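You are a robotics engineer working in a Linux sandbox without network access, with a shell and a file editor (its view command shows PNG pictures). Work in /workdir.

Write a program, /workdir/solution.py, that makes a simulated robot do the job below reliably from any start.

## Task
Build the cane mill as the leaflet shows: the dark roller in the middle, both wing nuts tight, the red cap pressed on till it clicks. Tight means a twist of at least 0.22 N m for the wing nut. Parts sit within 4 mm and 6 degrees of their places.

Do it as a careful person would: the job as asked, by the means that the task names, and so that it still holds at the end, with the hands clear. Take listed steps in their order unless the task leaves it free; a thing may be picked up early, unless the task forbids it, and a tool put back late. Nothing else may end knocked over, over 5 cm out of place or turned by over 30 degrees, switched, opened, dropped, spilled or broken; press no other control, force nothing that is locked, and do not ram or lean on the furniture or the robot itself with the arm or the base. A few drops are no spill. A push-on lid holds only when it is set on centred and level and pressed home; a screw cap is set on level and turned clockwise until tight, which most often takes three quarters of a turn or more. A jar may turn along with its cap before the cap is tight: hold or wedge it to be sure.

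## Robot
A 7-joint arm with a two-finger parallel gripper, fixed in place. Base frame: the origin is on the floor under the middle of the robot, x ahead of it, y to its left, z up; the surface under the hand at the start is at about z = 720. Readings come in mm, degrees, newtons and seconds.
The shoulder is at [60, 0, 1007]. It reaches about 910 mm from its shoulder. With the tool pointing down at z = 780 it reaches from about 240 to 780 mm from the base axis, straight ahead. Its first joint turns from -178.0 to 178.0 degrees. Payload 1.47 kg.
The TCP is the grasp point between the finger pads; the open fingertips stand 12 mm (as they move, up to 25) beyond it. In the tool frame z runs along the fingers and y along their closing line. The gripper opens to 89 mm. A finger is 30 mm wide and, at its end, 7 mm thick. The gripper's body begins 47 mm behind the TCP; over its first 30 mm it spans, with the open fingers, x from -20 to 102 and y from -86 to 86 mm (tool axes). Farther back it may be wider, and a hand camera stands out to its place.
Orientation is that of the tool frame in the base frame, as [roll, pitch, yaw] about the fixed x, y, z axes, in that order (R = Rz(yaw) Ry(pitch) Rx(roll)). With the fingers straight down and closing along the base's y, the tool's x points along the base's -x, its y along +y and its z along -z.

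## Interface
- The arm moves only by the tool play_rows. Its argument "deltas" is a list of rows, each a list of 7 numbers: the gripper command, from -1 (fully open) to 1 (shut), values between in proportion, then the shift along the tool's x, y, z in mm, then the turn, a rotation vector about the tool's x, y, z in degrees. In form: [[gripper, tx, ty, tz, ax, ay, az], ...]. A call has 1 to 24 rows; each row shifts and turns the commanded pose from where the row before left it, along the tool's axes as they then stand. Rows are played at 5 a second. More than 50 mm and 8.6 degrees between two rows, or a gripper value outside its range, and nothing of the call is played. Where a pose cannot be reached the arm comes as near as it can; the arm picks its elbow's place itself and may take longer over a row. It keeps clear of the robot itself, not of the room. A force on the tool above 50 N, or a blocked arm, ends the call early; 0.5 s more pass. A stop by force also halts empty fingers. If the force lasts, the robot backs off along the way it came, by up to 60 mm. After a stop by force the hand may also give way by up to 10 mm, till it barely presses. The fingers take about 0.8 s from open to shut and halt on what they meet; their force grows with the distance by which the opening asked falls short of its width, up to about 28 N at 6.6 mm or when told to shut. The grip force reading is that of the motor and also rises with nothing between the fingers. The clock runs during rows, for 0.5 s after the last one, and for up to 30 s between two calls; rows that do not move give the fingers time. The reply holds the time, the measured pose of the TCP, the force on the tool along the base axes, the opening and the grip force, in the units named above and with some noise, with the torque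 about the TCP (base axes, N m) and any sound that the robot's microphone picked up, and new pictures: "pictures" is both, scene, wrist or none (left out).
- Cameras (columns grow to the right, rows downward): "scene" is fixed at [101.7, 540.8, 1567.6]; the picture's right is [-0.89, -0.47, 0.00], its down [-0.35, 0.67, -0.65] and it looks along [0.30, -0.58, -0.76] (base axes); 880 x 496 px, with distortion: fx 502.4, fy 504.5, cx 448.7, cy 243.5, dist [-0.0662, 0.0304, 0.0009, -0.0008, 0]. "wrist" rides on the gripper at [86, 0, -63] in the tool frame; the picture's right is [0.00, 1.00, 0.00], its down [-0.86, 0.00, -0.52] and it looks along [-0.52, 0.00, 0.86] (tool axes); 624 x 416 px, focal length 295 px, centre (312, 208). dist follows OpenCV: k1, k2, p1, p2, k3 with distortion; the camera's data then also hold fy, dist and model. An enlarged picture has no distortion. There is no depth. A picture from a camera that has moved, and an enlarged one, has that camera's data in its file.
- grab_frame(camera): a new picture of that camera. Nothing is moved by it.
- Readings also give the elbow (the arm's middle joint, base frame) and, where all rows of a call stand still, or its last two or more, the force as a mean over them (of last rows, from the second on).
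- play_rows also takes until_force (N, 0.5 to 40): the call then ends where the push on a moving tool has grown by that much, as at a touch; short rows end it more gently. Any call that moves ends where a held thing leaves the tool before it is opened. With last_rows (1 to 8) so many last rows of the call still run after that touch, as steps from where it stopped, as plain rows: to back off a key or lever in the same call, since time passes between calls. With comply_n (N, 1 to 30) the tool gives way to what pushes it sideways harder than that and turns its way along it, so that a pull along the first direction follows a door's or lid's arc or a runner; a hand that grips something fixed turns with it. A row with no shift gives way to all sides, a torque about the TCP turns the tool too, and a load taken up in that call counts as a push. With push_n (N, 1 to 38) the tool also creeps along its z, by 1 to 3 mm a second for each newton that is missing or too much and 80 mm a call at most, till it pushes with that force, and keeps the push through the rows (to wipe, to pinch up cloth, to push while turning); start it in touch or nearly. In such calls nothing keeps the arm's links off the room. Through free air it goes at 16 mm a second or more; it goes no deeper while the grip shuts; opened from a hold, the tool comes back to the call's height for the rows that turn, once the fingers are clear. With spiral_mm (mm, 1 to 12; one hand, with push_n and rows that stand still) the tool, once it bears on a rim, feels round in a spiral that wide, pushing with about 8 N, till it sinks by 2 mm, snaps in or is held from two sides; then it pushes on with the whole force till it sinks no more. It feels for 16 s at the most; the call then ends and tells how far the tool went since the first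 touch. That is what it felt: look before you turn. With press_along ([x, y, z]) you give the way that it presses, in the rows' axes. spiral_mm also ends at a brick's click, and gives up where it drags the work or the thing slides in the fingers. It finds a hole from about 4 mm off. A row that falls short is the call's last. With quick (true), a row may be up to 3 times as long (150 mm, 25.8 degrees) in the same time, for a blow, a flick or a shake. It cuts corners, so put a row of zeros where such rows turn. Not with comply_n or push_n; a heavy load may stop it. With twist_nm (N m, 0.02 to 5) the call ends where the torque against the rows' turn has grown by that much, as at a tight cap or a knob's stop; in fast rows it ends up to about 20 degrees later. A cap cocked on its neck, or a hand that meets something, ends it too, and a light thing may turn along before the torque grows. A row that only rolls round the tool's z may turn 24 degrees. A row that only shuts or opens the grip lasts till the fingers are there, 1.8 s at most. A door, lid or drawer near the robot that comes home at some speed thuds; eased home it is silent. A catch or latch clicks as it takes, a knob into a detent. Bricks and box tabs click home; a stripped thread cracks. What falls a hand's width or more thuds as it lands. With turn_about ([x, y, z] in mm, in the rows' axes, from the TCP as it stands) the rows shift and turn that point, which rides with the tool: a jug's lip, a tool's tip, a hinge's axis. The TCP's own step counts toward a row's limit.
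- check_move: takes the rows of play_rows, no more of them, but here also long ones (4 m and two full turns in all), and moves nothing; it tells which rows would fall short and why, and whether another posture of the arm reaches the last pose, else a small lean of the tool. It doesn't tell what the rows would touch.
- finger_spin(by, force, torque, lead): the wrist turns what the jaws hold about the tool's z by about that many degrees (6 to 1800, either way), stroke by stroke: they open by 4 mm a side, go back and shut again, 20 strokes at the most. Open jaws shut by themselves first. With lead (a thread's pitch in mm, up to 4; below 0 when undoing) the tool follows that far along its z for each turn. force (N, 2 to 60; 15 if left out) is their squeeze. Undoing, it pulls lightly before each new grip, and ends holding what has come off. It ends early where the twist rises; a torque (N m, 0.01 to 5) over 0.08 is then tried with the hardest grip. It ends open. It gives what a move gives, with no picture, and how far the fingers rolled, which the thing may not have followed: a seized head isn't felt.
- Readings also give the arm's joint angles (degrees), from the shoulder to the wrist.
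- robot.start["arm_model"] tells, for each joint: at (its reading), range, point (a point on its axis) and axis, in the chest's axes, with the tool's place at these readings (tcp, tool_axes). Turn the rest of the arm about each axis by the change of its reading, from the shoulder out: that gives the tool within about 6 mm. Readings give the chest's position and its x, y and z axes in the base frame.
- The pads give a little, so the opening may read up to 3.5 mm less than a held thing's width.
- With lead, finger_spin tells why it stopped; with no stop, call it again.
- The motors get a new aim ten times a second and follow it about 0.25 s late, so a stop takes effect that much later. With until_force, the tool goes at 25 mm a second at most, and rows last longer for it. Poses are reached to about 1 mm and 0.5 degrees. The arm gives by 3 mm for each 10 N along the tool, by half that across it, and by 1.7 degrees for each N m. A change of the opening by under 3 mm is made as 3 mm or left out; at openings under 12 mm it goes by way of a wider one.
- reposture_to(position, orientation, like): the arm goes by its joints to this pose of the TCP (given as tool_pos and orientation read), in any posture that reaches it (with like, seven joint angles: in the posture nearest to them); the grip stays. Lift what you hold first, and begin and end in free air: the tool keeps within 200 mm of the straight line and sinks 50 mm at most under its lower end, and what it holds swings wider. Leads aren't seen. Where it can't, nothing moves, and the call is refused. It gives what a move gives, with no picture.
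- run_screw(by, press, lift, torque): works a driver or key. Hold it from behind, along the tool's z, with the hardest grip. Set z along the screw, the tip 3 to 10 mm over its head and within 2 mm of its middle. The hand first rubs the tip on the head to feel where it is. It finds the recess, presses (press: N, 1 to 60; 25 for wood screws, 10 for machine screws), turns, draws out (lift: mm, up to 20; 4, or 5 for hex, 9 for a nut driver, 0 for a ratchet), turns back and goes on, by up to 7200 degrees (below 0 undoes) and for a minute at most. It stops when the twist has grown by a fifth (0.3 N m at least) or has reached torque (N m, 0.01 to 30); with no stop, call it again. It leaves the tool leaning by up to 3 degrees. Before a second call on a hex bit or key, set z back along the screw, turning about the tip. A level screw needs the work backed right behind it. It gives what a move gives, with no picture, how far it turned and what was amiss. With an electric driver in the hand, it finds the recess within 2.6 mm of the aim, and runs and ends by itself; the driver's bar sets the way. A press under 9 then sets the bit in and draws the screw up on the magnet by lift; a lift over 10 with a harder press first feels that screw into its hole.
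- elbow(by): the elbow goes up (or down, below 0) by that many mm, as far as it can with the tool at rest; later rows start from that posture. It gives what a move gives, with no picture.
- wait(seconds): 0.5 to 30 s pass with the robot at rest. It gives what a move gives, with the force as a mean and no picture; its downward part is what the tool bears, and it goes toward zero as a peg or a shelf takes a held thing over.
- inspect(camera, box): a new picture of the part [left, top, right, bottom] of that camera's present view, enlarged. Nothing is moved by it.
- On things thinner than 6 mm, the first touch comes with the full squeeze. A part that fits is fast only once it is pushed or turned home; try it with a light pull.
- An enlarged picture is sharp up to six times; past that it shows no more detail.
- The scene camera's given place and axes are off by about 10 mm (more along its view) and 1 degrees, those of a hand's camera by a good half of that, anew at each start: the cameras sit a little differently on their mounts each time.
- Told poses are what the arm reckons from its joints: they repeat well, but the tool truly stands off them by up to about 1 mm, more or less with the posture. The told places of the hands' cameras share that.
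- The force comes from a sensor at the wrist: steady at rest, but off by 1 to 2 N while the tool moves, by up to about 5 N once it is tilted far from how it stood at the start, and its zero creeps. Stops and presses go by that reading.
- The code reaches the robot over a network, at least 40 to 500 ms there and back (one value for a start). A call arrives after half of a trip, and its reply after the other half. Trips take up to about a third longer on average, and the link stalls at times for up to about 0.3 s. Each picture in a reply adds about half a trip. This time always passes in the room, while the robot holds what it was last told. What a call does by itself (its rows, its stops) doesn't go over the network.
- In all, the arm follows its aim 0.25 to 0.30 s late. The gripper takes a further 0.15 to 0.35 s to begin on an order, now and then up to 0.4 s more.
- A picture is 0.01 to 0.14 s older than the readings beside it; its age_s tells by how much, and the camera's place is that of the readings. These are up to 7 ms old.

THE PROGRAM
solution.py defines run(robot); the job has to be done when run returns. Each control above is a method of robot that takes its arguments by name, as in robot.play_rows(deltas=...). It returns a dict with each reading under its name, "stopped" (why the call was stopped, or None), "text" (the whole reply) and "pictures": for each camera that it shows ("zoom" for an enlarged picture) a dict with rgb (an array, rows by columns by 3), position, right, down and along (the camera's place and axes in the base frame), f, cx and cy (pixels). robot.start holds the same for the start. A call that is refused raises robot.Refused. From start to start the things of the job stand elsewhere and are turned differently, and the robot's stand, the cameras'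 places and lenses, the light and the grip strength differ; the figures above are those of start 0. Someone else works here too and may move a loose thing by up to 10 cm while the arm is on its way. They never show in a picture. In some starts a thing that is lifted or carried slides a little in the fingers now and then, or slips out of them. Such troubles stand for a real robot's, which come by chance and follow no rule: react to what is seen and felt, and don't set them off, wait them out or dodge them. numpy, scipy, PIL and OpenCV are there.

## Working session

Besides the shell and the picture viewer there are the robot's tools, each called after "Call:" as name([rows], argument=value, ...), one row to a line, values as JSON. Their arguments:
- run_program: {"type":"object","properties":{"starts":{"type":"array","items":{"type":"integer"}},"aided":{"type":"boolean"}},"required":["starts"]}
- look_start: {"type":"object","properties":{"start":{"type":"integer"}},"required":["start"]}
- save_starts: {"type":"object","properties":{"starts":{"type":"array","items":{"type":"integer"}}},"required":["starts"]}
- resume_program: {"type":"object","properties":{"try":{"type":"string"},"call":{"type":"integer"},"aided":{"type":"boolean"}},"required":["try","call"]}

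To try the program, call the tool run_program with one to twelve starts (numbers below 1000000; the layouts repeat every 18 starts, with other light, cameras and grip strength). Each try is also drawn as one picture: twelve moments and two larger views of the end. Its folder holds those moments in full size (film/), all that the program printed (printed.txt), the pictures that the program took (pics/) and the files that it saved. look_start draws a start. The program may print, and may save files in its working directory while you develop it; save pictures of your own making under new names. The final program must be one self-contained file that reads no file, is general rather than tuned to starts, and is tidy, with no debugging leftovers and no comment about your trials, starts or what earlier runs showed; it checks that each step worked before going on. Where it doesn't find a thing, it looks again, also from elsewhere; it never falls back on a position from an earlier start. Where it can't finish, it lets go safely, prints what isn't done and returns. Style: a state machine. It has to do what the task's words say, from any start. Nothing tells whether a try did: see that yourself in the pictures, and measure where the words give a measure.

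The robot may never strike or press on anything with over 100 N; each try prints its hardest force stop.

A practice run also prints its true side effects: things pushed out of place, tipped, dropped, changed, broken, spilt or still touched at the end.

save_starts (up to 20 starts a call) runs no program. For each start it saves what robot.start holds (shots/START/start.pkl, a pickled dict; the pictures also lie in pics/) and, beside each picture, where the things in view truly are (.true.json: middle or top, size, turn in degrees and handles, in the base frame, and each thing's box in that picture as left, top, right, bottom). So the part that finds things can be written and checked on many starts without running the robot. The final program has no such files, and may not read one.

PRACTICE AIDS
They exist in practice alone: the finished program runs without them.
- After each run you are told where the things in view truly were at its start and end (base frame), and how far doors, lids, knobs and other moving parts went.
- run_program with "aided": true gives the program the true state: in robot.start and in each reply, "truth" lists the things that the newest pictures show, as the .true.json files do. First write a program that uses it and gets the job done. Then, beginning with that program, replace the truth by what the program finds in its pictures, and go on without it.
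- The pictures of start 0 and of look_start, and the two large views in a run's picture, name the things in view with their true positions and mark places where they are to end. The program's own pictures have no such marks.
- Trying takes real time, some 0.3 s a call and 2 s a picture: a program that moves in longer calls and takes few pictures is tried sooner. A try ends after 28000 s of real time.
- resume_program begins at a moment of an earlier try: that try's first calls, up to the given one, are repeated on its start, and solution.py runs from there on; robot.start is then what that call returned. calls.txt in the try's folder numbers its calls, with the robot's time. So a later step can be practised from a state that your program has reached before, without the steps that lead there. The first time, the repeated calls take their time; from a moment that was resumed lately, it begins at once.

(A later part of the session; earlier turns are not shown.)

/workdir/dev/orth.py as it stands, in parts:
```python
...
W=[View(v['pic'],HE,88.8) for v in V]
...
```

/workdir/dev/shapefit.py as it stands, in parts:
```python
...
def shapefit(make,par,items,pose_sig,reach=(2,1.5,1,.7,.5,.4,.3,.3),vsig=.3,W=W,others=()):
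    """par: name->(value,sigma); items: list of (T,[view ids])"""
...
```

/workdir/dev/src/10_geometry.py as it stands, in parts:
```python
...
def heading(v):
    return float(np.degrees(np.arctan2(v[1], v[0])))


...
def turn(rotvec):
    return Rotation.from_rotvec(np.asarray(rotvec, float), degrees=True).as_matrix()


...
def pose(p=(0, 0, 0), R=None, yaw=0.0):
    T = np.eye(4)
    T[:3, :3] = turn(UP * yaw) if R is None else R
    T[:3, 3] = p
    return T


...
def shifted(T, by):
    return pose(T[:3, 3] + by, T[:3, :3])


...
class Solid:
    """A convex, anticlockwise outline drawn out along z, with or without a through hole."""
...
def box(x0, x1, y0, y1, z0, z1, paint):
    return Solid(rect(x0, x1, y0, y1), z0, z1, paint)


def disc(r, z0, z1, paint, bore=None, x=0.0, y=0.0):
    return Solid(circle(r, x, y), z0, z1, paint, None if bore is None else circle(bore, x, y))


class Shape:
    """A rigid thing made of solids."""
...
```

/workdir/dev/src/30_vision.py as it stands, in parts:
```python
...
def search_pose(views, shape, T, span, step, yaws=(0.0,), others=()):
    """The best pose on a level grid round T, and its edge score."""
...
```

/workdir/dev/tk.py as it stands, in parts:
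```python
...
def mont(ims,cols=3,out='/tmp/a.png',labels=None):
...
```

```bash
cd /workdir; cat dev/src/20_shapes.py dev/src/30_vision.py; cat dev/tk.py dev/mini.py
```

```text
NOMINAL_HAND_EYE = pose((86.0, 0.0, -63.7), turn((0, -31.14, 0)) @ turn((0, 0, 90)))


def fingertip(opening):
    """How far the fingertips stand beyond the TCP."""
    return float(np.sqrt(55.0 ** 2 - (opening / 2 - 9.0) ** 2) - 29.9)


def finger_shape(opening, grown=0.0):
    """Both fingers, in the tool's frame."""
    tip, inner = fingertip(opening), opening / 2
    return Shape([solid for s in (1, -1) for solid in (
        box(-15 - grown, 15 + grown, s * inner, s * (inner + 7 + grown), tip - 38, tip + grown, "black"),
        box(-15 - grown, 15 + grown, s * (inner + 4), s * (inner + 14), tip - 65, tip - 6, "black"))])


# --------------------------------------------------------------------------------------
# Pictures, and the fitting of shapes to their edges
# --------------------------------------------------------------------------------------

def sample(image, uv):
    """Bilinear samples of an image at pixel places uv (..., 2)."""
    flat = uv.reshape(-1, 2).astype(np.float32)
    padded = np.resize(flat, (-(-len(flat) // 512) * 512, 2)).reshape(-1, 512, 2)
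    values = cv2.remap(image, padded, None, cv2.INTER_LINEAR, borderMode=cv2.BORDER_REPLICATE)
    return values.reshape(padded.shape[0] * 512, -1)[:len(flat)].reshape(*uv.shape[:-1], -1)


class View:
    """A picture of the hand's camera, with the pose of the tool that took it."""

    def __init__(self, picture, hand_eye, opening):
        self.rgb = np.asarray(picture["rgb"])
        self.f = picture["f"]
        self.centre = np.array([picture["cx"], picture["cy"]]) - 0.5
        axes = np.c_[picture["right"], picture["down"], picture["along"]]
        told = pose(picture["position"], Rotation.from_matrix(axes).as_matrix())
        self.tool = told @ inverse(NOMINAL_HAND_EYE)
        self.hand_eye, self.opening = hand_eye, opening
        light = np.log(cv2.GaussianBlur(self.rgb.astype(np.float32), (0, 0), 0.9) + 14.0)
        r, g, b = cv2.split(light)
        self.tones = cv2.merge([(r + g + b) / 3, 1.5 * (r - g), 1.2 * (g - b)])
        self._ridges = {}

    @property
    def camera(self):
        return self.tool @ self.hand_eye

    def pixels(self, in_camera):
        return self.centre + self.f * in_camera[..., :2] / np.maximum(in_camera[..., 2:], 1.0)

    def project(self, points):
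        return self.pixels(apply(inverse(self.camera), points))

    def contains(self, uv, border=3):
        height, width = self.rgb.shape[:2]
        return np.all((uv > border) & (uv < (width - border, height - border)), axis=-1)

    def scale(self, point):
        """Pixels per mm at a point."""
        return self.f / max(apply(inverse(self.camera), point)[2], 30.0)

    def on_level(self, uv, z):
        """Where the rays through these pixels meet the level z."""
        rays = np.c_[(np.atleast_2d(uv) - self.centre) / self.f, np.ones(len(np.atleast_2d(uv)))]
        rays, eye = rays @ self.camera[:3, :3].T, self.camera[:3, 3]
        return eye + rays * ((z - eye[2]) / np.minimum(rays[:, 2:], -1e-3))

    def hidden(self, points, others):
        """Which points the fingers or the other things, as (shape, pose) pairs, hide."""
        hidden = np.zeros(len(points), bool)
        for shape, T in [(finger_shape(self.opening, 1.0), self.tool), *others]:
            back = inverse(T)
            hidden |= shape.hides(apply(back, points), apply(back, self.camera[:3, 3]))
        return hidden

    def outline(self, shape, T, others=(), most=500):
        """Points and directions (in the shape's frame) of its edges that this view shows."""
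        edges = shape.edges[shape.seen_edges(apply(inverse(T), self.camera[:3, 3]))]
        edges = edges[self.contains(self.project(apply(T, edges[:, :3])))]
        edges = edges[np.linspace(0, len(edges) - 1, min(most, len(edges))).astype(int)]
        edges = edges[~self.hidden(apply(T, edges[:, :3]), others)]
        return edges[:, :3], edges[:, 3:6]

    def normals(self, in_camera, directions):
        along = self.pixels(in_camera + 0.1 * directions) - self.pixels(in_camera)
        return unit(along)[..., ::-1] * (1, -1)

    def ridges(self, blur):
        """For eight directions, how much each pixel looks like an edge across it."""
        blur = max(1, int(round(blur)))
        if blur not in self._ridges:
            gx, gy = (cv2.Sobel(self.tones, -1, *d, scale=1 / 8) for d in ((1, 0), (0, 1)))
            xx, xy, yy = (gx * gx).sum(2), (gx * gy).sum(2), (gy * gy).sum(2)
            power = np.hypot(xx - yy, 2 * xy)
            strength, direction = power / (power + EDGE_STEP ** 2), np.arctan2(2 * xy, xx - yy)
            grow = cv2.getStructuringElement(cv2.MORPH_ELLIPSE, (blur | 1, blur | 1))
            layers = [strength * np.maximum(np.cos(direction - k * np.pi / 4), 0) ** 2
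                      for k in range(8)]
            self._ridges[blur] = np.array([cv2.GaussianBlur(cv2.dilate(m, grow), (0, 0), blur / 2)
                                           for m in layers])
        return self._ridges[blur]

    def edge_scores(self, points, directions, poses, blur):
        """For each pose, how well the outline lies on edges of the picture (0 to 1)."""
        T = (inverse(self.camera) @ poses).astype(np.float32)
        R = T[:, :3, :3].transpose(0, 2, 1)
        at = points.astype(np.float32) @ R + T[:, None, :3, 3]
        uv, n = self.pixels(at), self.normals(at, directions.astype(np.float32) @ R)
        layer = np.round(np.arctan2(n[..., 1], n[..., 0]) * 8 / np.pi).astype(int) % 8
        inside = self.contains(uv, 1)
        u, v = np.moveaxis(np.round(uv * inside[..., None]).astype(int), -1, 0)
        return np.where(inside, self.ridges(blur)[layer, v, u], 0.2).mean(1)

    def nearest_edges(self, uv, n, reach):
        """Along each normal: the offset of the likeliest edge, and its strength (0 to 1)."""
        steps = np.arange(-int(2 * reach + 3), int(2 * reach + 3) + 1)
        line = uv[:, None] + n[:, None] * steps[:, None]
        side = (n[:, ::-1] * (1.5, -1.5))[:, None]
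        tones = sum(sample(self.tones, line + k * side) for k in (-1, 0, 1)) / 3
        slope = np.linalg.norm(tones[:, 2:] - tones[:, :-2], axis=2) / 2
        before, here, after = slope[:, :-2], slope[:, 1:-1], slope[:, 2:]
        peak = (here >= before) & (here > after)
        offset = steps[2:-2] + 0.5 * (before - after) / np.minimum(before - 2 * here + after, -1e-6)
        strength = peak * here ** 2 / (here ** 2 + EDGE_STEP ** 2)
        best = np.argmax(strength * here ** 0.25 * np.exp(-0.5 * (offset / reach) ** 2), axis=1)
        pick = np.arange(len(uv)), best
        return np.where(peak[pick], offset[pick], 0.0), strength[pick]


EDGE_STEP = 0.025       # slope of the tones per pixel that counts as half an edge


def settle_on_edges(sightings, spread, reach):
    """Find the unknowns that lay outlines on the pictures' edges.

    A sighting is (view, points, directions, place), where place(unknowns) gives the pose of
    the outline in the camera. The unknowns are expected within spread of zero, and the
    outlines within reach (mm) of their edges. Returns the unknowns and, for each sighting,
    the share of its outline that lies on an edge.
    """
    spread = np.asarray(spread, float)
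    unknowns, nudges = np.zeros(len(spread)), np.eye(len(spread)) * 0.01
    for now in np.r_[np.geomspace(max(reach, 0.3), 0.3, 6), 0.3, 0.3]:
        H, g, support = np.diag(spread ** -2), -unknowns / spread ** 2, []
        for view, points, directions, place in sightings:
            if len(points) < 5:
                support.append(0.0)
                continue
            T = place(unknowns)
            at = apply(T, points)
            uv, n = view.pixels(at), view.normals(at, directions @ T[:3, :3].T)
            scale = view.f / np.median(at[:, 2])
            width = max(now * scale, 1.2)
            offset, strength = view.nearest_edges(uv, n, width)
            J = np.array([np.sum((view.pixels(apply(place(unknowns + d), points)) - uv) * n, 1)
                          for d in nudges]).T / 0.01
            weight = strength / (1 + (offset / width) ** 2) ** 2
            weight *= min(1.0, 150 / len(points)) / width ** 2
            H, g = H + J.T @ (J * weight[:, None]), g + J.T @ (weight * offset)
            support.append(float(np.mean(strength * (np.abs(offset) < 1.5 * width))))
        unknowns = unknowns + np.linalg.solve(H, g)
    return unknowns, support


def nudged(T, axes, about, six):
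    """T shifted (mm) and turned (degrees) along the given axes, about a point."""
    return shifted(turned(T, axes @ six[3:], about), axes @ six[:3])


def fit_pose(views, shape, T, spread, others=(), reach=1.5, axes=np.eye(3), about=None):
    """Refine a pose; spread holds how far it may shift and turn along the axes."""
    free = np.flatnonzero(spread)
    about = apply(T, shape.middle) if about is None else about
    spreads = np.asarray(spread, float)[free]

    def moved(unknowns):
        return nudged(T, axes, about, np.eye(6)[:, free] @ unknowns)

    sightings = [(v, *v.outline(shape, T, others), lambda u, back=inverse(v.camera): back @ moved(u))
                 for v in views]
    unknowns, support = settle_on_edges(sightings, spreads, reach)
    counts = [len(s[1]) for s in sightings]
    return moved(unknowns), float(np.dot(support, counts) / max(sum(counts), 1))


def search_pose(views, shape, T, span, step, yaws=(0.0,), others=()):
    """The best pose on a level grid round T, and its edge score."""
    ticks = np.arange(-np.ceil(span / step), np.ceil(span / step) + 1) * step
    shifts = np.array([(x, y, 0) for x in ticks for y in ticks if np.hypot(x, y) <= span + step])
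    middle, best = apply(T, shape.middle), (-1.0, T)
    for yaw in yaws:
        start = turned(T, UP * yaw, middle)
        poses = np.repeat(start[None], len(shifts), 0)
        poses[:, :3, 3] += shifts
        total, count = np.zeros(len(poses)), 0
        for view in views:
            points, directions = view.outline(shape, start, others, most=160)
            if len(points) > 10:
                blur = step * view.scale(middle)
                total += len(points) * view.edge_scores(points, directions, poses, blur)
                count += len(points)
        if count and total.max() / count > best[0]:
            best = total.max() / count, poses[total.argmax()]
    return best[1], float(best[0])


# dev toolkit: loads the source pieces
import glob,os,pickle,sys,time
_here=os.path.dirname(os.path.abspath(__file__))
def load(upto=99):
    g={}
    for f in sorted(glob.glob(_here+'/src/*.py')):
        if int(os.path.basename(f)[:2])<=upto: exec(compile(open(f).read(),f,'exec'),g)
    return g
def draw(g,view,items,up=1,others=(),col=(0,255,0)):
    import numpy as np,cv2
    im=view.rgb.copy()
    if up!=1: im=cv2.resize(im,None,fx=up,fy=up,interpolation=cv2.INTER_CUBIC)
    for sh,T in items:
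        p,d=view.outline(sh,T,[o for o in others if o[0] is not sh],most=100000)
        for u in (view.project(g['apply'](T,p))+.5)*up-.5:
            cv2.circle(im,(int(round(u[0]*16)),int(round(u[1]*16))),10,col,-1,cv2.LINE_AA,4)
    return im
def mont(ims,cols=3,out='/tmp/a.png',labels=None):
    from PIL import Image,ImageDraw
    w=max(i.shape[1] for i in ims);h=max(i.shape[0] for i in ims)
    W=Image.new('RGB',(w*cols,h*((len(ims)+cols-1)//cols)))
    for j,i in enumerate(ims):
        im=Image.fromarray(i)
        if labels: ImageDraw.Draw(im).text((3,3),str(labels[j]),fill=(0,255,255))
        W.paste(im,((j%cols)*w,(j//cols)*h))
    W.save(out)
import numpy as np, time, pickle
from scipy.spatial.transform import Rotation as Rot
def Rof(r): return Rot.from_euler('xyz', r['orientation'], degrees=True).as_matrix()
def down(yaw, tilt=0.0):
    # yaw: direction of the tool's -x (the way the camera looks)
    return (Rot.from_euler('z', yaw, degrees=True)*Rot.from_euler('y',-tilt,degrees=True)).as_matrix() @ np.diag([-1.,1,-1])
class A:
    def __init__(s, robot):
        s.r=robot; s.last=robot.start; s.g=-1
    @property
    def p(s): return np.array(s.last['tool_pos'])
    @property
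    def R(s): return Rof(s.last)
    def go(s,p,R=None,step=40,ang=8,**kw):
        p0,R0=s.p,s.R
        R=R0 if R is None else R
        p=np.array(p,float)
        rv=Rot.from_matrix(R0.T@R).as_rotvec()
        n=int(max(1,np.ceil(np.linalg.norm(p-p0)/step),np.ceil(np.degrees(np.linalg.norm(rv))/ang)))
        rows=[]
        for i in range(n):
            Ri=R0@Rot.from_rotvec(rv*i/n).as_matrix()
            rows.append([s.g,*(Ri.T@(p-p0)/n),*np.degrees(rv/n)])
        rows=[[float(v) for v in r] for r in rows]
        for i in range(0,n,24):
            s.last=s.r.play_rows(deltas=rows[i:i+24],**kw)
        return s.last
JP=np.array([[60,0,0],[60,0,0],[60,0,293],[112.5,0,293],[35,0,635.5],[35,0,635.5],[-41,0,732.5]],float)+[0,0,1007]
JA=np.array([[0,0,1],[0,1,0]]*3+[[0,0,1]],float)
TCP0=np.array([-41,0,882.3+1007]); R00=np.diag([-1.,-1,1])
def fk(q):
    R=np.eye(3); t=np.zeros(3); P=[];AX=[]
    for i in range(7):
        P.append(R@JP[i]+t); AX.append(R@JA[i])
        Ri=Rot.from_rotvec(np.radians(q[i])*JA[i]).as_matrix()
        t=t+R@(JP[i]-Ri@JP[i]); R=R@Ri
    return R@TCP0+t,R@R00,np.array(P),np.array(AX)
def ik(p,R,q0):
    q=np.array(q0,float)
    for it in range(100):
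        a,B,P,AX=fk(q)
        e=np.r_[(p-a)/300,Rot.from_matrix(R@B.T).as_rotvec()]
        if np.abs(e).max()<1e-5: break
        J=np.r_[np.cross(AX,a-P).T/300,AX.T]
        dq=np.degrees(J.T@np.linalg.solve(J@J.T+1e-4*np.eye(6),e))
        q+=dq*min(1,15/np.abs(dq).max())
    return q
def proj(pic,P):
    d=np.atleast_2d(P)-pic['position']
    z=d@pic['along']
    return np.c_[pic['cx']+pic['f']*(d@pic['right'])/z,pic['cy']+pic['f']*(d@pic['down'])/z]
def brief(r): return f"t={r['clock']} p={r['tool_pos']} o={r['orientation']} F={r['contact_force']} T={r['wrist_torque']} w={r['width']} g={r['grip_force']} q={r['joint angles']} st={r['stopped']}"
def repost(a,p,R):
    p=np.array(p,float)
    az=np.degrees(np.arctan2(p[1],p[0]-60)); yaw=np.degrees(np.arctan2(-R[1,0],-R[0,0]))
    q=ik(p,R,[az,10,0,100,0,70,(az-yaw+360)%360-180])
    a.last=a.r.reposture_to(position=[float(v) for v in p],orientation=[float(v) for v in Rot.from_matrix(R).as_euler('xyz',degrees=True)],like=[float(v) for v in q])
    print('repost',np.round(q,1),brief(a.last))
def wrap(a): return (a+180)%360-180
def yaw_of(R): return np.degrees(np.arctan2(-R[0,1],R[1,1]))
def travel(a,p,yaw,**kw):
    p0=a.p; p=np.array(p,float); y0=yaw_of(a.R)
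    az0=np.degrees(np.arctan2(p0[1],p0[0]-60)); az1=np.degrees(np.arctan2(p[1],p[0]-60))
    dy=(az1-az0)-(wrap(az1-yaw+180)-wrap(az0-y0+180))
    n=int(max(1,np.ceil(np.linalg.norm(p-p0)/40),np.ceil(abs(dy)/8)))
    rows=[];Rp=a.R
    for i in range(1,n+1):
        Rn=down(y0+dy*i/n)
        rows.append([a.g,*(Rp.T@(p-p0)/n),*Rot.from_matrix(Rp.T@Rn).as_rotvec(degrees=True)]);Rp=Rn
    rows+=[[a.g,0,0,0,0,0,0]]*2
    rows=[[float(v) for v in r] for r in rows]
    for i in range(0,len(rows),24): a.last=a.r.play_rows(deltas=rows[i:i+24],**kw)
def wristcam(a):
    R=a.R
    return dict(position=a.p+R@[86,0,-63],right=R[:,1],down=R@[-.855,0,-.518],along=R@[-.518,0,.855],f=295.3,cx=312,cy=208)
```

View /workdir/start0/pics/000_scene.png

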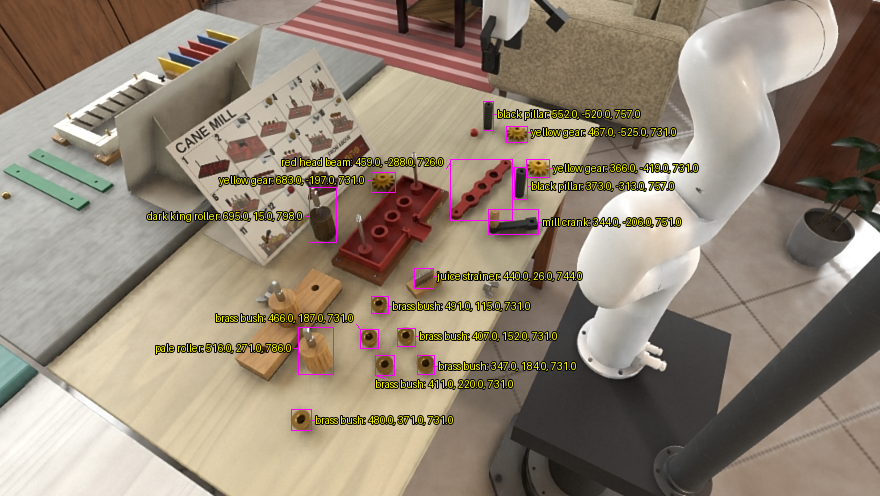

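View /workdir/start0/pics/000_wrist.png

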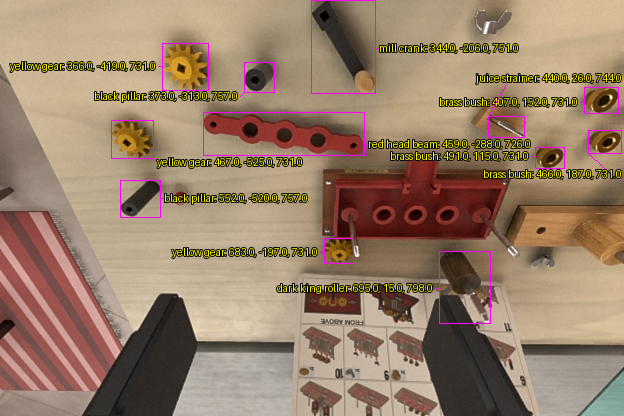

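```bash
cd /workdir; cat dev/shapefit.py dev/orth.py dev/showv.py; cat shots/0/pics/000_scene.true.json | head -60; ls /tmp/*.py
```

```text
exec(open('/tmp/orth.py').read())
from scipy.spatial import cKDTree
def raw(sh): return np.vstack([s.edges(sh.spacing) for s in sh.solids])
def shapefit(make,par,items,pose_sig,reach=(2,1.5,1,.7,.5,.4,.3,.3),vsig=.3,W=W,others=()):
    """par: name->(value,sigma); items: list of (T,[view ids])"""
    names=list(par); p0=np.array([par[n][0] for n in names],float); ps=[par[n][1] for n in names]
    vids=[(k,i) for k,(T,ids) in enumerate(items) for i in ids]
    sig=np.r_[ps,np.tile(np.maximum(pose_sig,1e-4),len(items)),np.full(3*len(vids),vsig)]
    x=np.zeros(len(sig)); n=len(names); m=n+6*len(items)
    def TT(x,k,j): 
        T=items[k][0]; return shifted(nudged(T,np.eye(3),T[:3,3],x[n+6*k:n+6*k+6]),x[m+3*j:m+3*j+3])
    for now in reach:
        mk=lambda d:make(**dict(zip(names,p0+x[:n]+d)))
        sh=mk(1e-6); R0=raw(sh); dR=[]
        for a in range(n):
            R1=raw(mk(np.eye(n)[a]*1e-4+1e-6)); dR.append((R1[:,:3]-R0[:,:3])/1e-4 if R1.shape==R0.shape else 0*R0[:,:3])
        tree=cKDTree(R0[:,:6]); H=np.diag(sig**-2.);g=-x/sig**2;sup=[]
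        for j,(k,i) in enumerate(vids):
            v=W[i];T=TT(x,k,j);P,D=v.outline(sh,T,others,most=3000)
            if len(P)<5: continue
            idx=tree.query(np.c_[P,D])[1]; C=inverse(v.camera)
            at=apply(C@T,P);uv=v.pixels(at);nn=v.normals(at,D@(C@T)[:3,:3].T);sc=v.f/np.median(at[:,2]);w=max(1.2,now*sc)
            off,st=v.nearest_edges(uv,nn,w)
            J=np.zeros((len(P),len(x)))
            for a in range(n): J[:,a]=((v.pixels(apply(C@T,P+dR[a][idx]*.01))-uv)*nn).sum(1)/.01
            for a in [*range(n+6*k,n+6*k+6),*range(m+3*j,m+3*j+3)]:
                J[:,a]=((v.pixels(apply(C@TT(x+np.eye(len(x))[a]*.01,k,j),P))-uv)*nn).sum(1)/.01
            wt=st/(1+(off/w)**2)**2/w**2*.5
            H+=J.T@(J*wt[:,None]);g+=J.T@(wt*off);sup.append(np.mean(st*(abs(off)<1.5*w)))
        x+=np.linalg.solve(H,g)
    sd=np.sqrt(np.diag(np.linalg.inv(H)))
    print(', '.join(f'{a}={b:.2f}({c:.1f})' for a,b,c in zip(names,p0+x[:n],sd)))
    for k in range(len(items)):
        T=nudged(items[k][0],np.eye(3),items[k][0][:3,3],x[n+6*k:n+6*k+6]); print(' pose',T[:3,3],round(heading(T[:3,0]),2),x[n+6*k+3:n+6*k+6])
    print(' support',np.round(sup,2).tolist())
    sh=make(**dict(zip(names,p0+x[:n])))
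    return [tk.draw(G,W[i],[(sh,TT(x,k,j))]) for j,(k,i) in enumerate(vids)]
import sys; sys.path.insert(0,'/workdir/dev')
import tk; G=tk.load(30); globals().update(G)
import pickle,time
np.set_printoptions(precision=1,suppress=True,linewidth=150)
V=pickle.load(open('/workdir/dev/views0.pkl','rb')); HE=pickle.load(open('/workdir/dev/he0.pkl','rb'))
W=[View(v['pic'],HE,88.8) for v in V]
def ray(i,u,v):
    C=W[i].camera; return C[:3,3],unit(C[:3,:3]@np.r_[(np.array([u,v])-W[i].centre)/W[i].f,1])
def tri(*obs):
    A=np.zeros((3,3));b=np.zeros(3)
    for o in obs:
        p,d=ray(*o);M=np.eye(3)-np.outer(d,d);A+=M;b+=M@p
    return np.linalg.solve(A,b)
def orth(i,T,x0,x1,y0,y1,k,grid=5):
    xs=np.arange(x0,x1,1/k);ys=np.arange(y1,y0,-1/k)
    P=np.stack([*np.meshgrid(xs,ys),np.zeros((len(ys),len(xs)))],-1)
    uv=W[i].project(apply(T,P)).astype(np.float32)
    im=cv2.remap(W[i].rgb,uv,None,cv2.INTER_CUBIC)
    o=im.copy()
    for x in range(int(np.ceil(x0/grid))*grid,int(x1),grid):
        cv2.line(o,(int(round((x-x0)*k)),0),(int(round((x-x0)*k)),9999),(0,255,255) if x%(2*grid) else (0,0,255),1)
    for y in range(int(np.ceil(y0/grid))*grid,int(y1),grid):
        cv2.line(o,(0,int(round((y1-y)*k))),(9999,int(round((y1-y)*k))),(0,255,255) if y%(2*grid) else (0,0,255),1)
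    im=cv2.addWeighted(im,.72,o,.28,0)
    for x in range(int(np.ceil(x0/grid/2))*grid*2,int(x1),grid*2): cv2.putText(im,str(x),(int((x-x0)*k)+1,im.shape[0]-3),0,.35,(255,255,255))
    for y in range(int(np.ceil(y0/grid/2))*grid*2,int(y1),grid*2): cv2.putText(im,str(y),(0,int((y1-y)*k)-1),0,.35,(255,255,255))
    return im
import sys,pickle
from PIL import Image,ImageDraw
V=pickle.load(open(sys.argv[1],'rb')); cols=int(sys.argv[2]); ids=[int(i) for i in sys.argv[3:]]
w,h=624,416
W=Image.new('RGB',(w*cols,h*((len(ids)+cols-1)//cols)))
for j,i in enumerate(ids):
    im=Image.fromarray(V[i]['pic']['rgb']); ImageDraw.Draw(im).text((3,3),f"{i} {V[i]['name']}",fill=(255,255,0))
    W.paste(im,((j%cols)*w,(j//cols)*h))
W.save('/tmp/a.png')
{"time_s": 0.0, "things": [{"name": "pale roller", "centre": [516.0, 271.0, 786.0], "size": [48.0, 48.0, 132.0], "yaw": 123.0, "tilt": 0, "foot_top_z": [720.0, 852.0], "box": [298, 327, 333, 374]}, {"name": "brass bush", "centre": [480.0, 371.0, 731.0], "size": [32.0, 32.0, 23.0], "yaw": 58.0, "tilt": 0, "foot_top_z": [720.0, 743.0], "box": [291, 409, 311, 430]}, {"name": "brass bush", "centre": [491.0, 115.0, 731.0], "size": [32.0, 32.0, 23.0], "yaw": 29.0, "tilt": 0, "foot_top_z": [720.0, 743.0], "box": [371, 296, 388, 313]}, {"name": "brass bush", "centre": [407.0, 152.0, 731.0], "size": [32.0, 32.0, 23.0], "yaw": 77.0, "tilt": 0, "foot_top_z": [720.0, 743.0], "box": [397, 328, 415, 346]}, {"name": "black pillar", "centre": [373.0, -313.0, 757.0], "size": [25.0, 25.0, 75.0], "yaw": 19.0, "tilt": 0, "foot_top_z": [720.0, 795.0], "box": [514, 167, 527, 199]}, {"name": "brass bush", "centre": [347.0, 184.0, 731.0], "size": [32.0, 32.0, 23.0], "yaw": -88.0, "tilt": 0, "foot_top_z": [720.0, 743.0], "box": [417, 355, 434, 374]}, {"name": "brass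 bush", "centre": [466.0, 187.0, 731.0], "size": [32.0, 32.0, 23.0], "yaw": 78.0, "tilt": 0, "foot_top_z": [720.0, 743.0], "box": [360, 329, 378, 348]}, {"name": "brass bush", "centre": [411.0, 220.0, 731.0], "size": [32.0, 32.0, 23.0], "yaw": -63.0, "tilt": 0, "foot_top_z": [720.0, 743.0], "box": [375, 355, 394, 375]}, {"name": "dark king roller", "centre": [695.0, 15.0, 798.0], "size": [48.0, 48.0, 156.0], "yaw": -158.0, "tilt": 0, "foot_top_z": [720.0, 876.0], "box": [309, 187, 336, 242]}, {"name": "red head beam", "centre": [459.0, -288.0, 726.0], "size": [242.0, 42.0, 12.0], "yaw": -99.0, "tilt": 0, "foot_top_z": [720.0, 732.0], "box": [450, 159, 512, 220]}, {"name": "yellow gear", "centre": [683.0, -197.0, 731.0], "size": [58.0, 58.0, 22.0], "yaw": 127.0, "tilt": 0, "foot_top_z": [720.0, 742.0], "box": [371, 172, 395, 192]}, {"name": "yellow gear", "centre": [366.0, -419.0, 731.0], "size": [58.0, 58.0, 22.0], "yaw": -114.0, "tilt": 0, "foot_top_z": [720.0, 742.0], "box": [526, 159, 549, 177]}, {"name": "black pillar", "centre": [552.0, -520.0, 757.0], "size": [25.0, 25.0, 75.0], "yaw": -103.0, "tilt": 0, "foot_top_z": [720.0, 795.0], "box": [483, 101, 493, 130]}, {"name": "yellow gear", "centre": [467.0, -525.0, 731.0], "size": [58.0, 58.0, 22.0], "yaw": 37.0, "tilt": 0, "foot_top_z": [720.0, 742.0], "box": [506, 126, 527, 142]}, {"name": "mill crank", "centre": [344.0, -206.0, 751.0], "size": [111.0, 24.0, 62.0], "yaw": 36.0, "tilt": 0, "foot_top_z": [720.0, 782.0], "box": [488, 209, 538, 234]}, {"name": "juice strainer", "centre": [440.0, 26.0, 744.0], "size": [45.0, 4.0, 38.0], "yaw": -116.0, "tilt": 0, "foot_top_z": [725.0, 763.0], "box": [414, 268, 433, 288]}]}/tmp/cal0.py
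/tmp/cal1.py
/tmp/k.py
/tmp/m1.py
/tmp/m2.py
/tmp/m3.py
/tmp/m4.py
/tmp/nom.py
/tmp/orth.py
/tmp/rect.py
```

```bash
cd /workdir/dev; sed -i "s#exec(open('/tmp/orth.py').read())#exec(open('/workdir/dev/orth.py').read())#" shapefit.py; python showv.py views0.pkl 3 22 23 24 25 26 27 28 35 36; cat /tmp/m4.py | head -60; cat /tmp/cal1.py
```

```text
exec(open('/workdir/dev/shapefit.py').read())
a=orth(24,pose((316,-24,731.5),yaw=88),-26,26,-16,22,12)
print('cap',tri((22,30,162),(23,77,225)))
print('holder',tri((27,306,4),(28,314,74)),tri((27,492,128),(28,480,141)),tri((27,136,364),(28,161,273)))
print('strainer',tri((27,374,130),(28,373,248)),tri((27,241,399),(28,257,383)))
b=orth(27,pose((440,26,738),yaw=-116),-36,36,-19,19,12)
tk.mont([a,b],2)
import sys; sys.path.insert(0,'/workdir/dev')
import tk; G=tk.load(30); globals().update(G)
import pickle,time
from scipy.optimize import least_squares
np.set_printoptions(precision=2,suppress=True,linewidth=150)
V=pickle.load(open('/workdir/dev/views0.pkl','rb'))
W=[View(v['pic'],NOMINAL_HAND_EYE,88.8) for v in V]
obs=pickle.load(open('/tmp/obs.pkl','rb'))
tops={29:(0,[23]),30:(0,[23]),18:(1,[75]),19:(1,[75,0]),20:(2,[22]),21:(2,[22])}
def HE(x): return nudged(NOMINAL_HAND_EYE,np.eye(3),NOMINAL_HAND_EYE[:3,3],x[:6])
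def res(x):
    r=[x[:3]/6,x[3:6]/.6,x[6:12]/.6]
    for i,T0,T in obs:
        if i in tops:
            k,zs=tops[i]; P=np.array([(0,0,z) for z in zs]); Q=apply(T0,P)+[*x[6+2*k:8+2*k],0]
        else:
            P=np.array([(a,0,42) for a in(-50,0,50)]); Q=apply(pose((578+x[12],-78+x[13],720+x[14]),yaw=90+x[15]),P*[1+x[16]/50,1,1])
        u=W[i].project(apply(T,P)); v=W[i].pixels(apply(inverse(W[i].tool@HE(x)),Q))
        r.append(((u-v)/W[i].scale(Q[0])/.2).ravel())
    return np.concatenate(r)
s=least_squares(res,np.zeros(17)); print(s.x); print(s.fun[12:]*.2); print(np.sqrt(np.diag(np.linalg.inv(s.jac.T@s.jac))))
pickle.dump(HE(s.x),open('/workdir/dev/he0.pkl','wb'))
```

View /tmp/a.png

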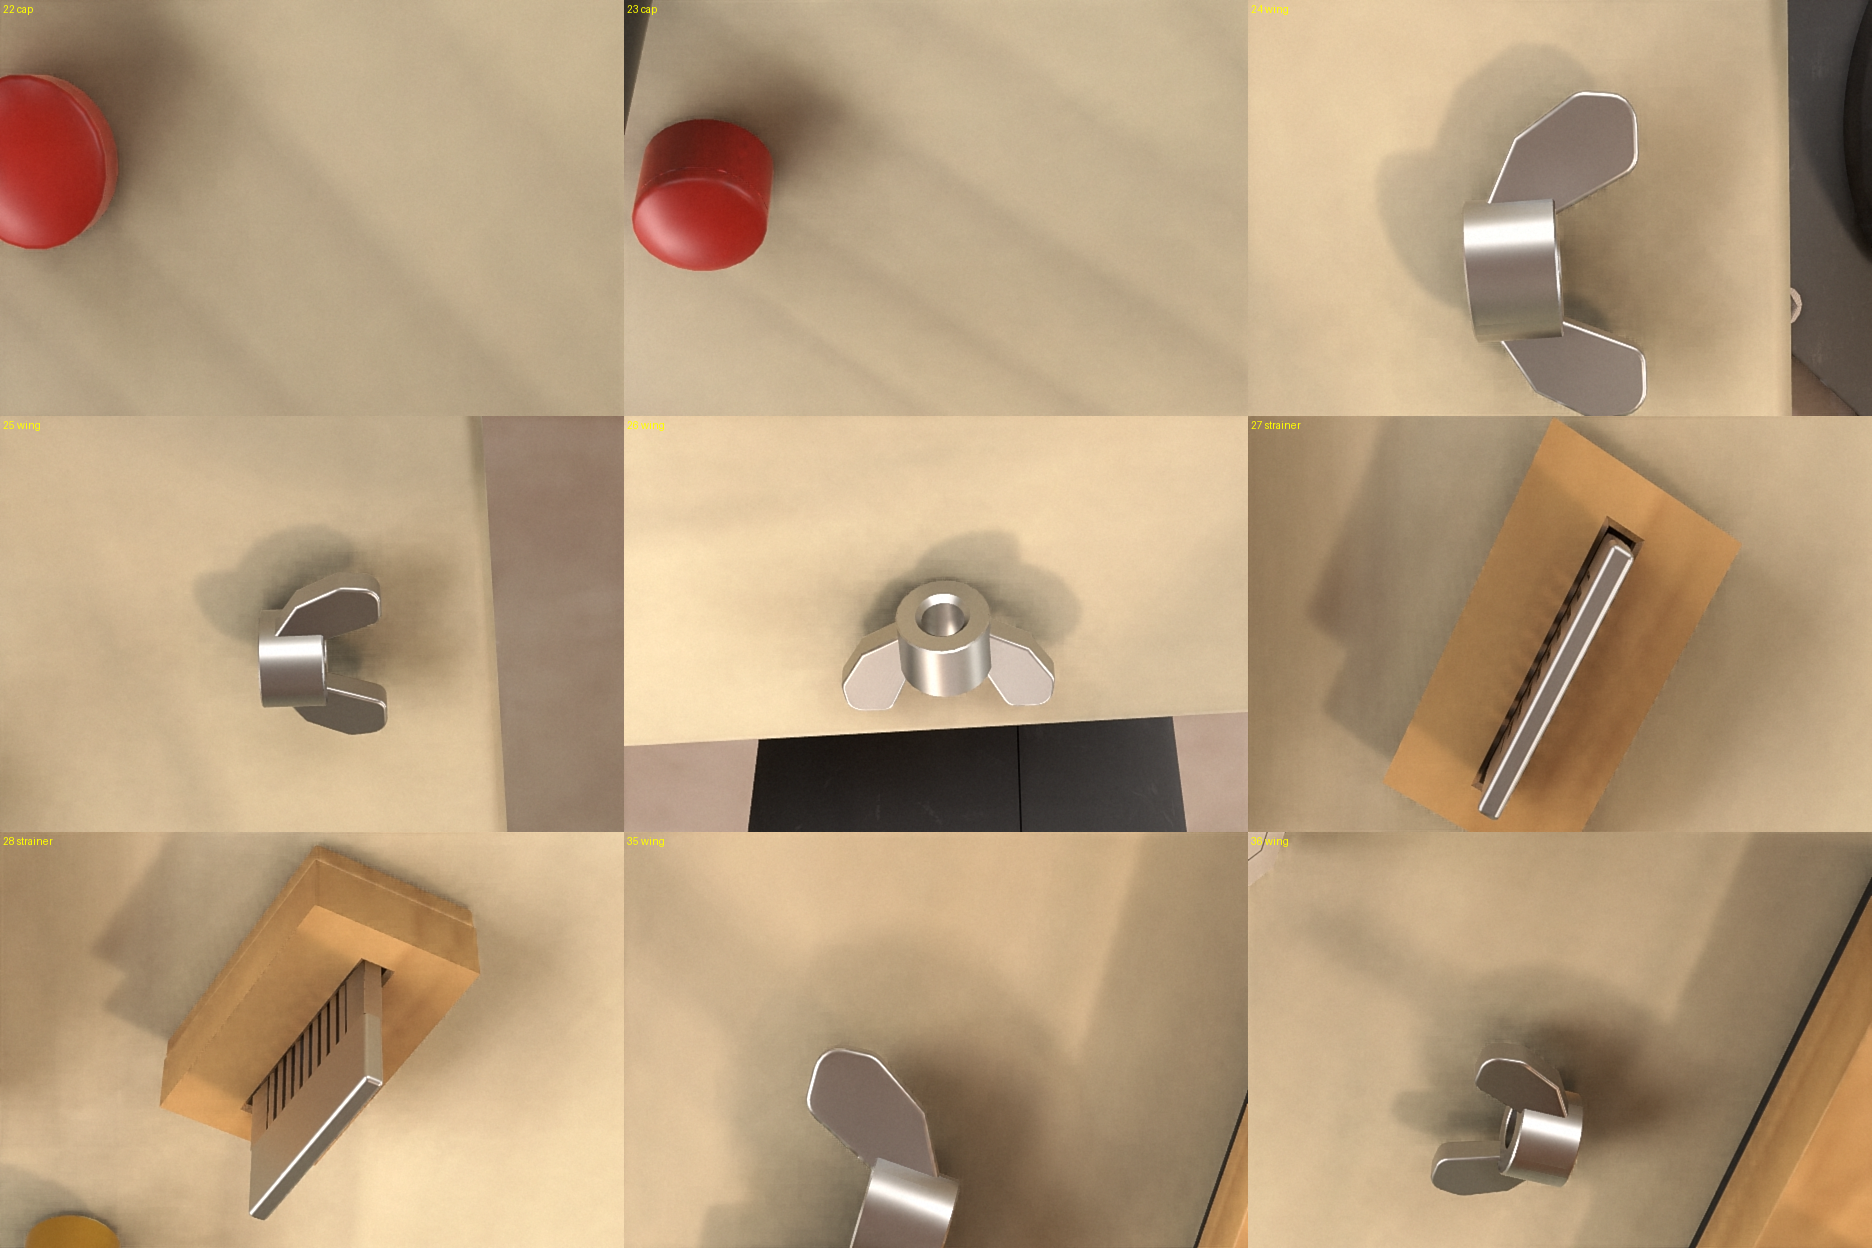

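```bash
cd /workdir/dev; cat > /tmp/m5.py <<'E'
exec(open('/workdir/dev/shapefit.py').read())
def nut(r,h,t,x1,z1,x2,z2,x3,z3,x4,z4,x5,z5,z6,z0,b):
    wing=np.array([(7,z0),(x1,z1),(x2,z2),(x3,z3),(x4,z4),(x5,z5),(7,z6)])
    return Shape([disc(r,0,h,'s',bore=b)]+[Solid(wing,-t,t,'s',frame=pose(R=turn((0,0,a))@turn((90,0,0)))) for a in(0,180)],1.0)
par=dict(r=(9,.5),h=(13,1),t=(2.4,.6),x1=(16.7,.7),z1=(8.3,.7),x2=(21.5,.7),z2=(17,.7),x3=(21,.7),z3=(22,.7),x4=(18.5,.7),z4=(24.7,.7),x5=(12.5,.7),z5=(24.7,.7),z6=(13,1),z0=(3,1),b=(4.3,.7))
sh=nut(**{k:v[0] for k,v in par.items()})
items=[]
for c,ids in(((316,-24),[24,25,26]),((710,190),[35,36])):
    T=pose((*c,729),turn((90,0,0))); T=shifted(T,-T[:3,2]*12)
    T,s=search_pose([W[i] for i in ids],sh,T,14,1.5,np.arange(0,360,6)); print(T[:3,3],heading(T[:3,2]),s)
    items.append((T,ids))
ims=shapefit(nut,par,items,[2,2,1,6,6,4])
def cap(r,h): return Shape([disc(r,0,h,'r')],1.0)
T,s=search_pose([W[22],W[23]],cap(10,13),pose((571,-475,720)),8,1); print(T[:3,3],s)
ims+=shapefit(cap,dict(r=(10,1),h=(13,2)),[(T,[22,23])],[2,2,.3,0,0,0])
def st(a,b,h,w,t,H): return Shape([box(-a,a,-b,b,0,h,'w'),box(-w,w,-t,t,h,H,'s')],1.0)
ims+=shapefit(st,dict(a=(32,2),b=(18,2),h=(17,2),w=(22.5,1),t=(2,.5),H=(43,1)),[(pose((440,26,720),yaw=-116),[27,28])],[2,2,.3,0,0,3],reach=(3,2,1.5,1,.7,.5,.4,.3))
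tk.mont(ims,3)
E
python /tmp/m5.py
```

```text
[329.9 -22.9 729. ] 180.0 0.6559058666229248
[694.7 201.4 729. ] -6.0 0.6185866117477417
r=9.39(0.1), h=12.72(0.1), t=2.46(0.1), x1=16.55(0.1), z1=7.76(0.1), x2=21.60(0.1), z2=16.96(0.2), x3=20.98(0.1), z3=21.97(0.2), x4=18.73(0.2), z4=24.27(0.1), x5=12.37(0.1), z5=24.15(0.1), z6=12.36(0.3), z0=2.62(0.2), b=3.87(0.1)
 pose [329.  -23.6 729. ] -91.93 [-0.2  0.4 -1.9]
 pose [694.8 200.4 729.6] 86.26 [0.  0.4 2.3]
 support [0.8999999761581421, 0.8100000023841858, 0.7599999904632568, 0.8799999952316284, 0.8100000023841858]
[ 572. -475.  720.] 0.8973883862765331
r=10.35(0.1), h=12.29(0.2)
 pose [ 571.9 -474.8  720.1] -0.0 [-0.  0. -0.]
 support [0.9800000190734863, 0.9599999785423279]
a=32.08(0.1), b=18.03(0.0), h=16.30(0.1), w=22.56(0.1), t=1.49(0.0), H=42.38(0.1)
 pose [441.4  27.1 720.1] -115.81 [-0.  -0.   0.2]
 support [0.8600000143051147, 0.7799999713897705]
```

View /tmp/a.png

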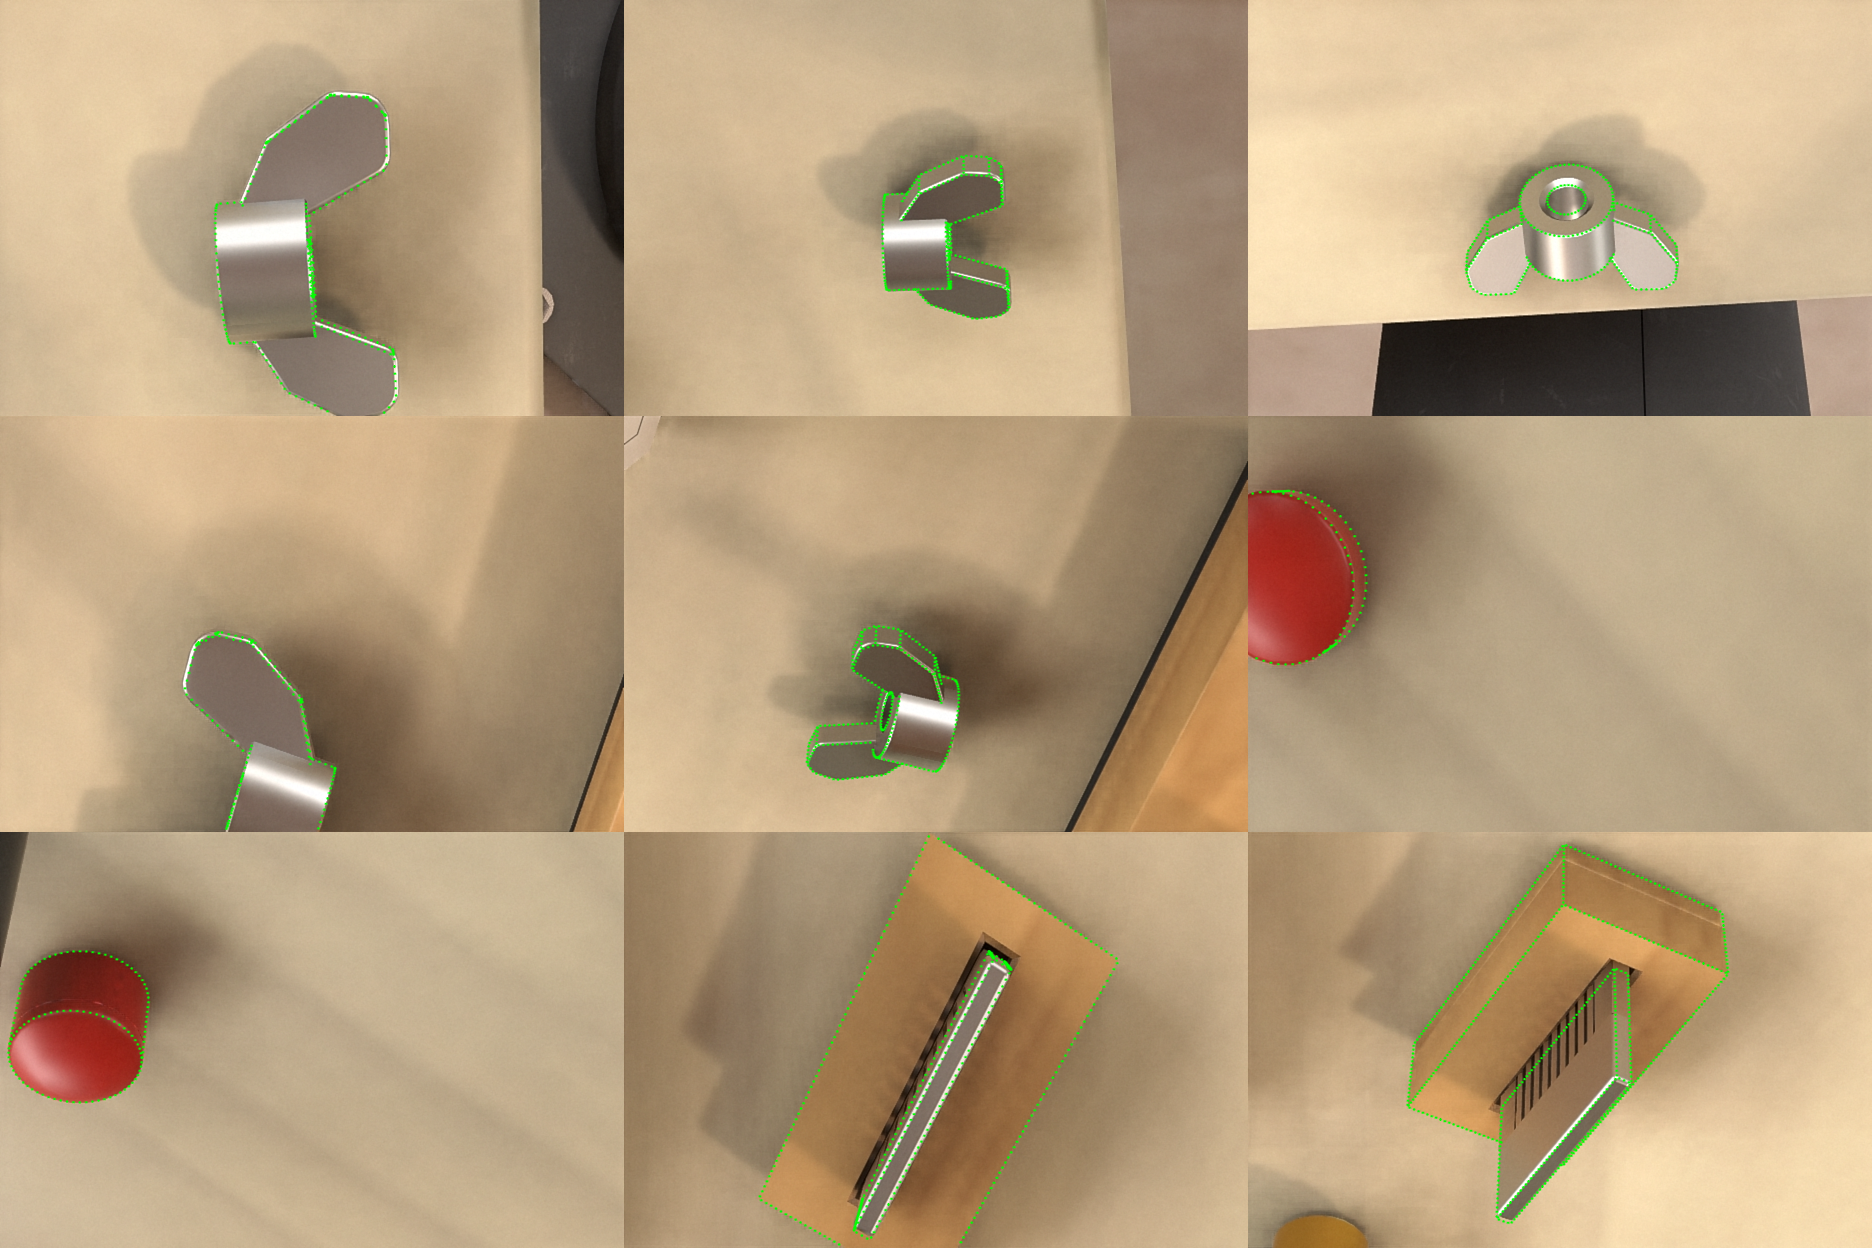

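```bash
cd /workdir; cat dev/mont.py; python dev/mont.py 3 0.75 $(for i in 1 2 3 4 5 6 7 8 9; do echo shots/$i/pics/000_scene.png; done); cp /tmp/a.png /tmp/b.png;  python dev/mont.py 3 0.75 $(for i in 10 11 12 13 14 15 16 17; do echo shots/$i/pics/000_scene.png; done)
```

```text
import sys,os
from PIL import Image,ImageDraw
# usage: mont.py cols scale files...
cols=int(sys.argv[1]); sc=float(sys.argv[2]); fs=sys.argv[3:]
ims=[Image.open(f).convert('RGB') for f in fs]
ims=[i.resize((int(i.width*sc),int(i.height*sc)),Image.LANCZOS) if sc!=1 else i for i in ims]
w=max(i.width for i in ims);h=max(i.height for i in ims)
W=Image.new('RGB',(w*cols,h*((len(ims)+cols-1)//cols)))
for j,(i,f) in enumerate(zip(ims,fs)):
    ImageDraw.Draw(i).text((3,3),os.path.basename(f),fill=(255,255,0))
    W.paste(i,((j%cols)*w,(j//cols)*h))
W.save('/tmp/a.png'); print(W.size)
(1980, 1116)
(1980, 1116)
```

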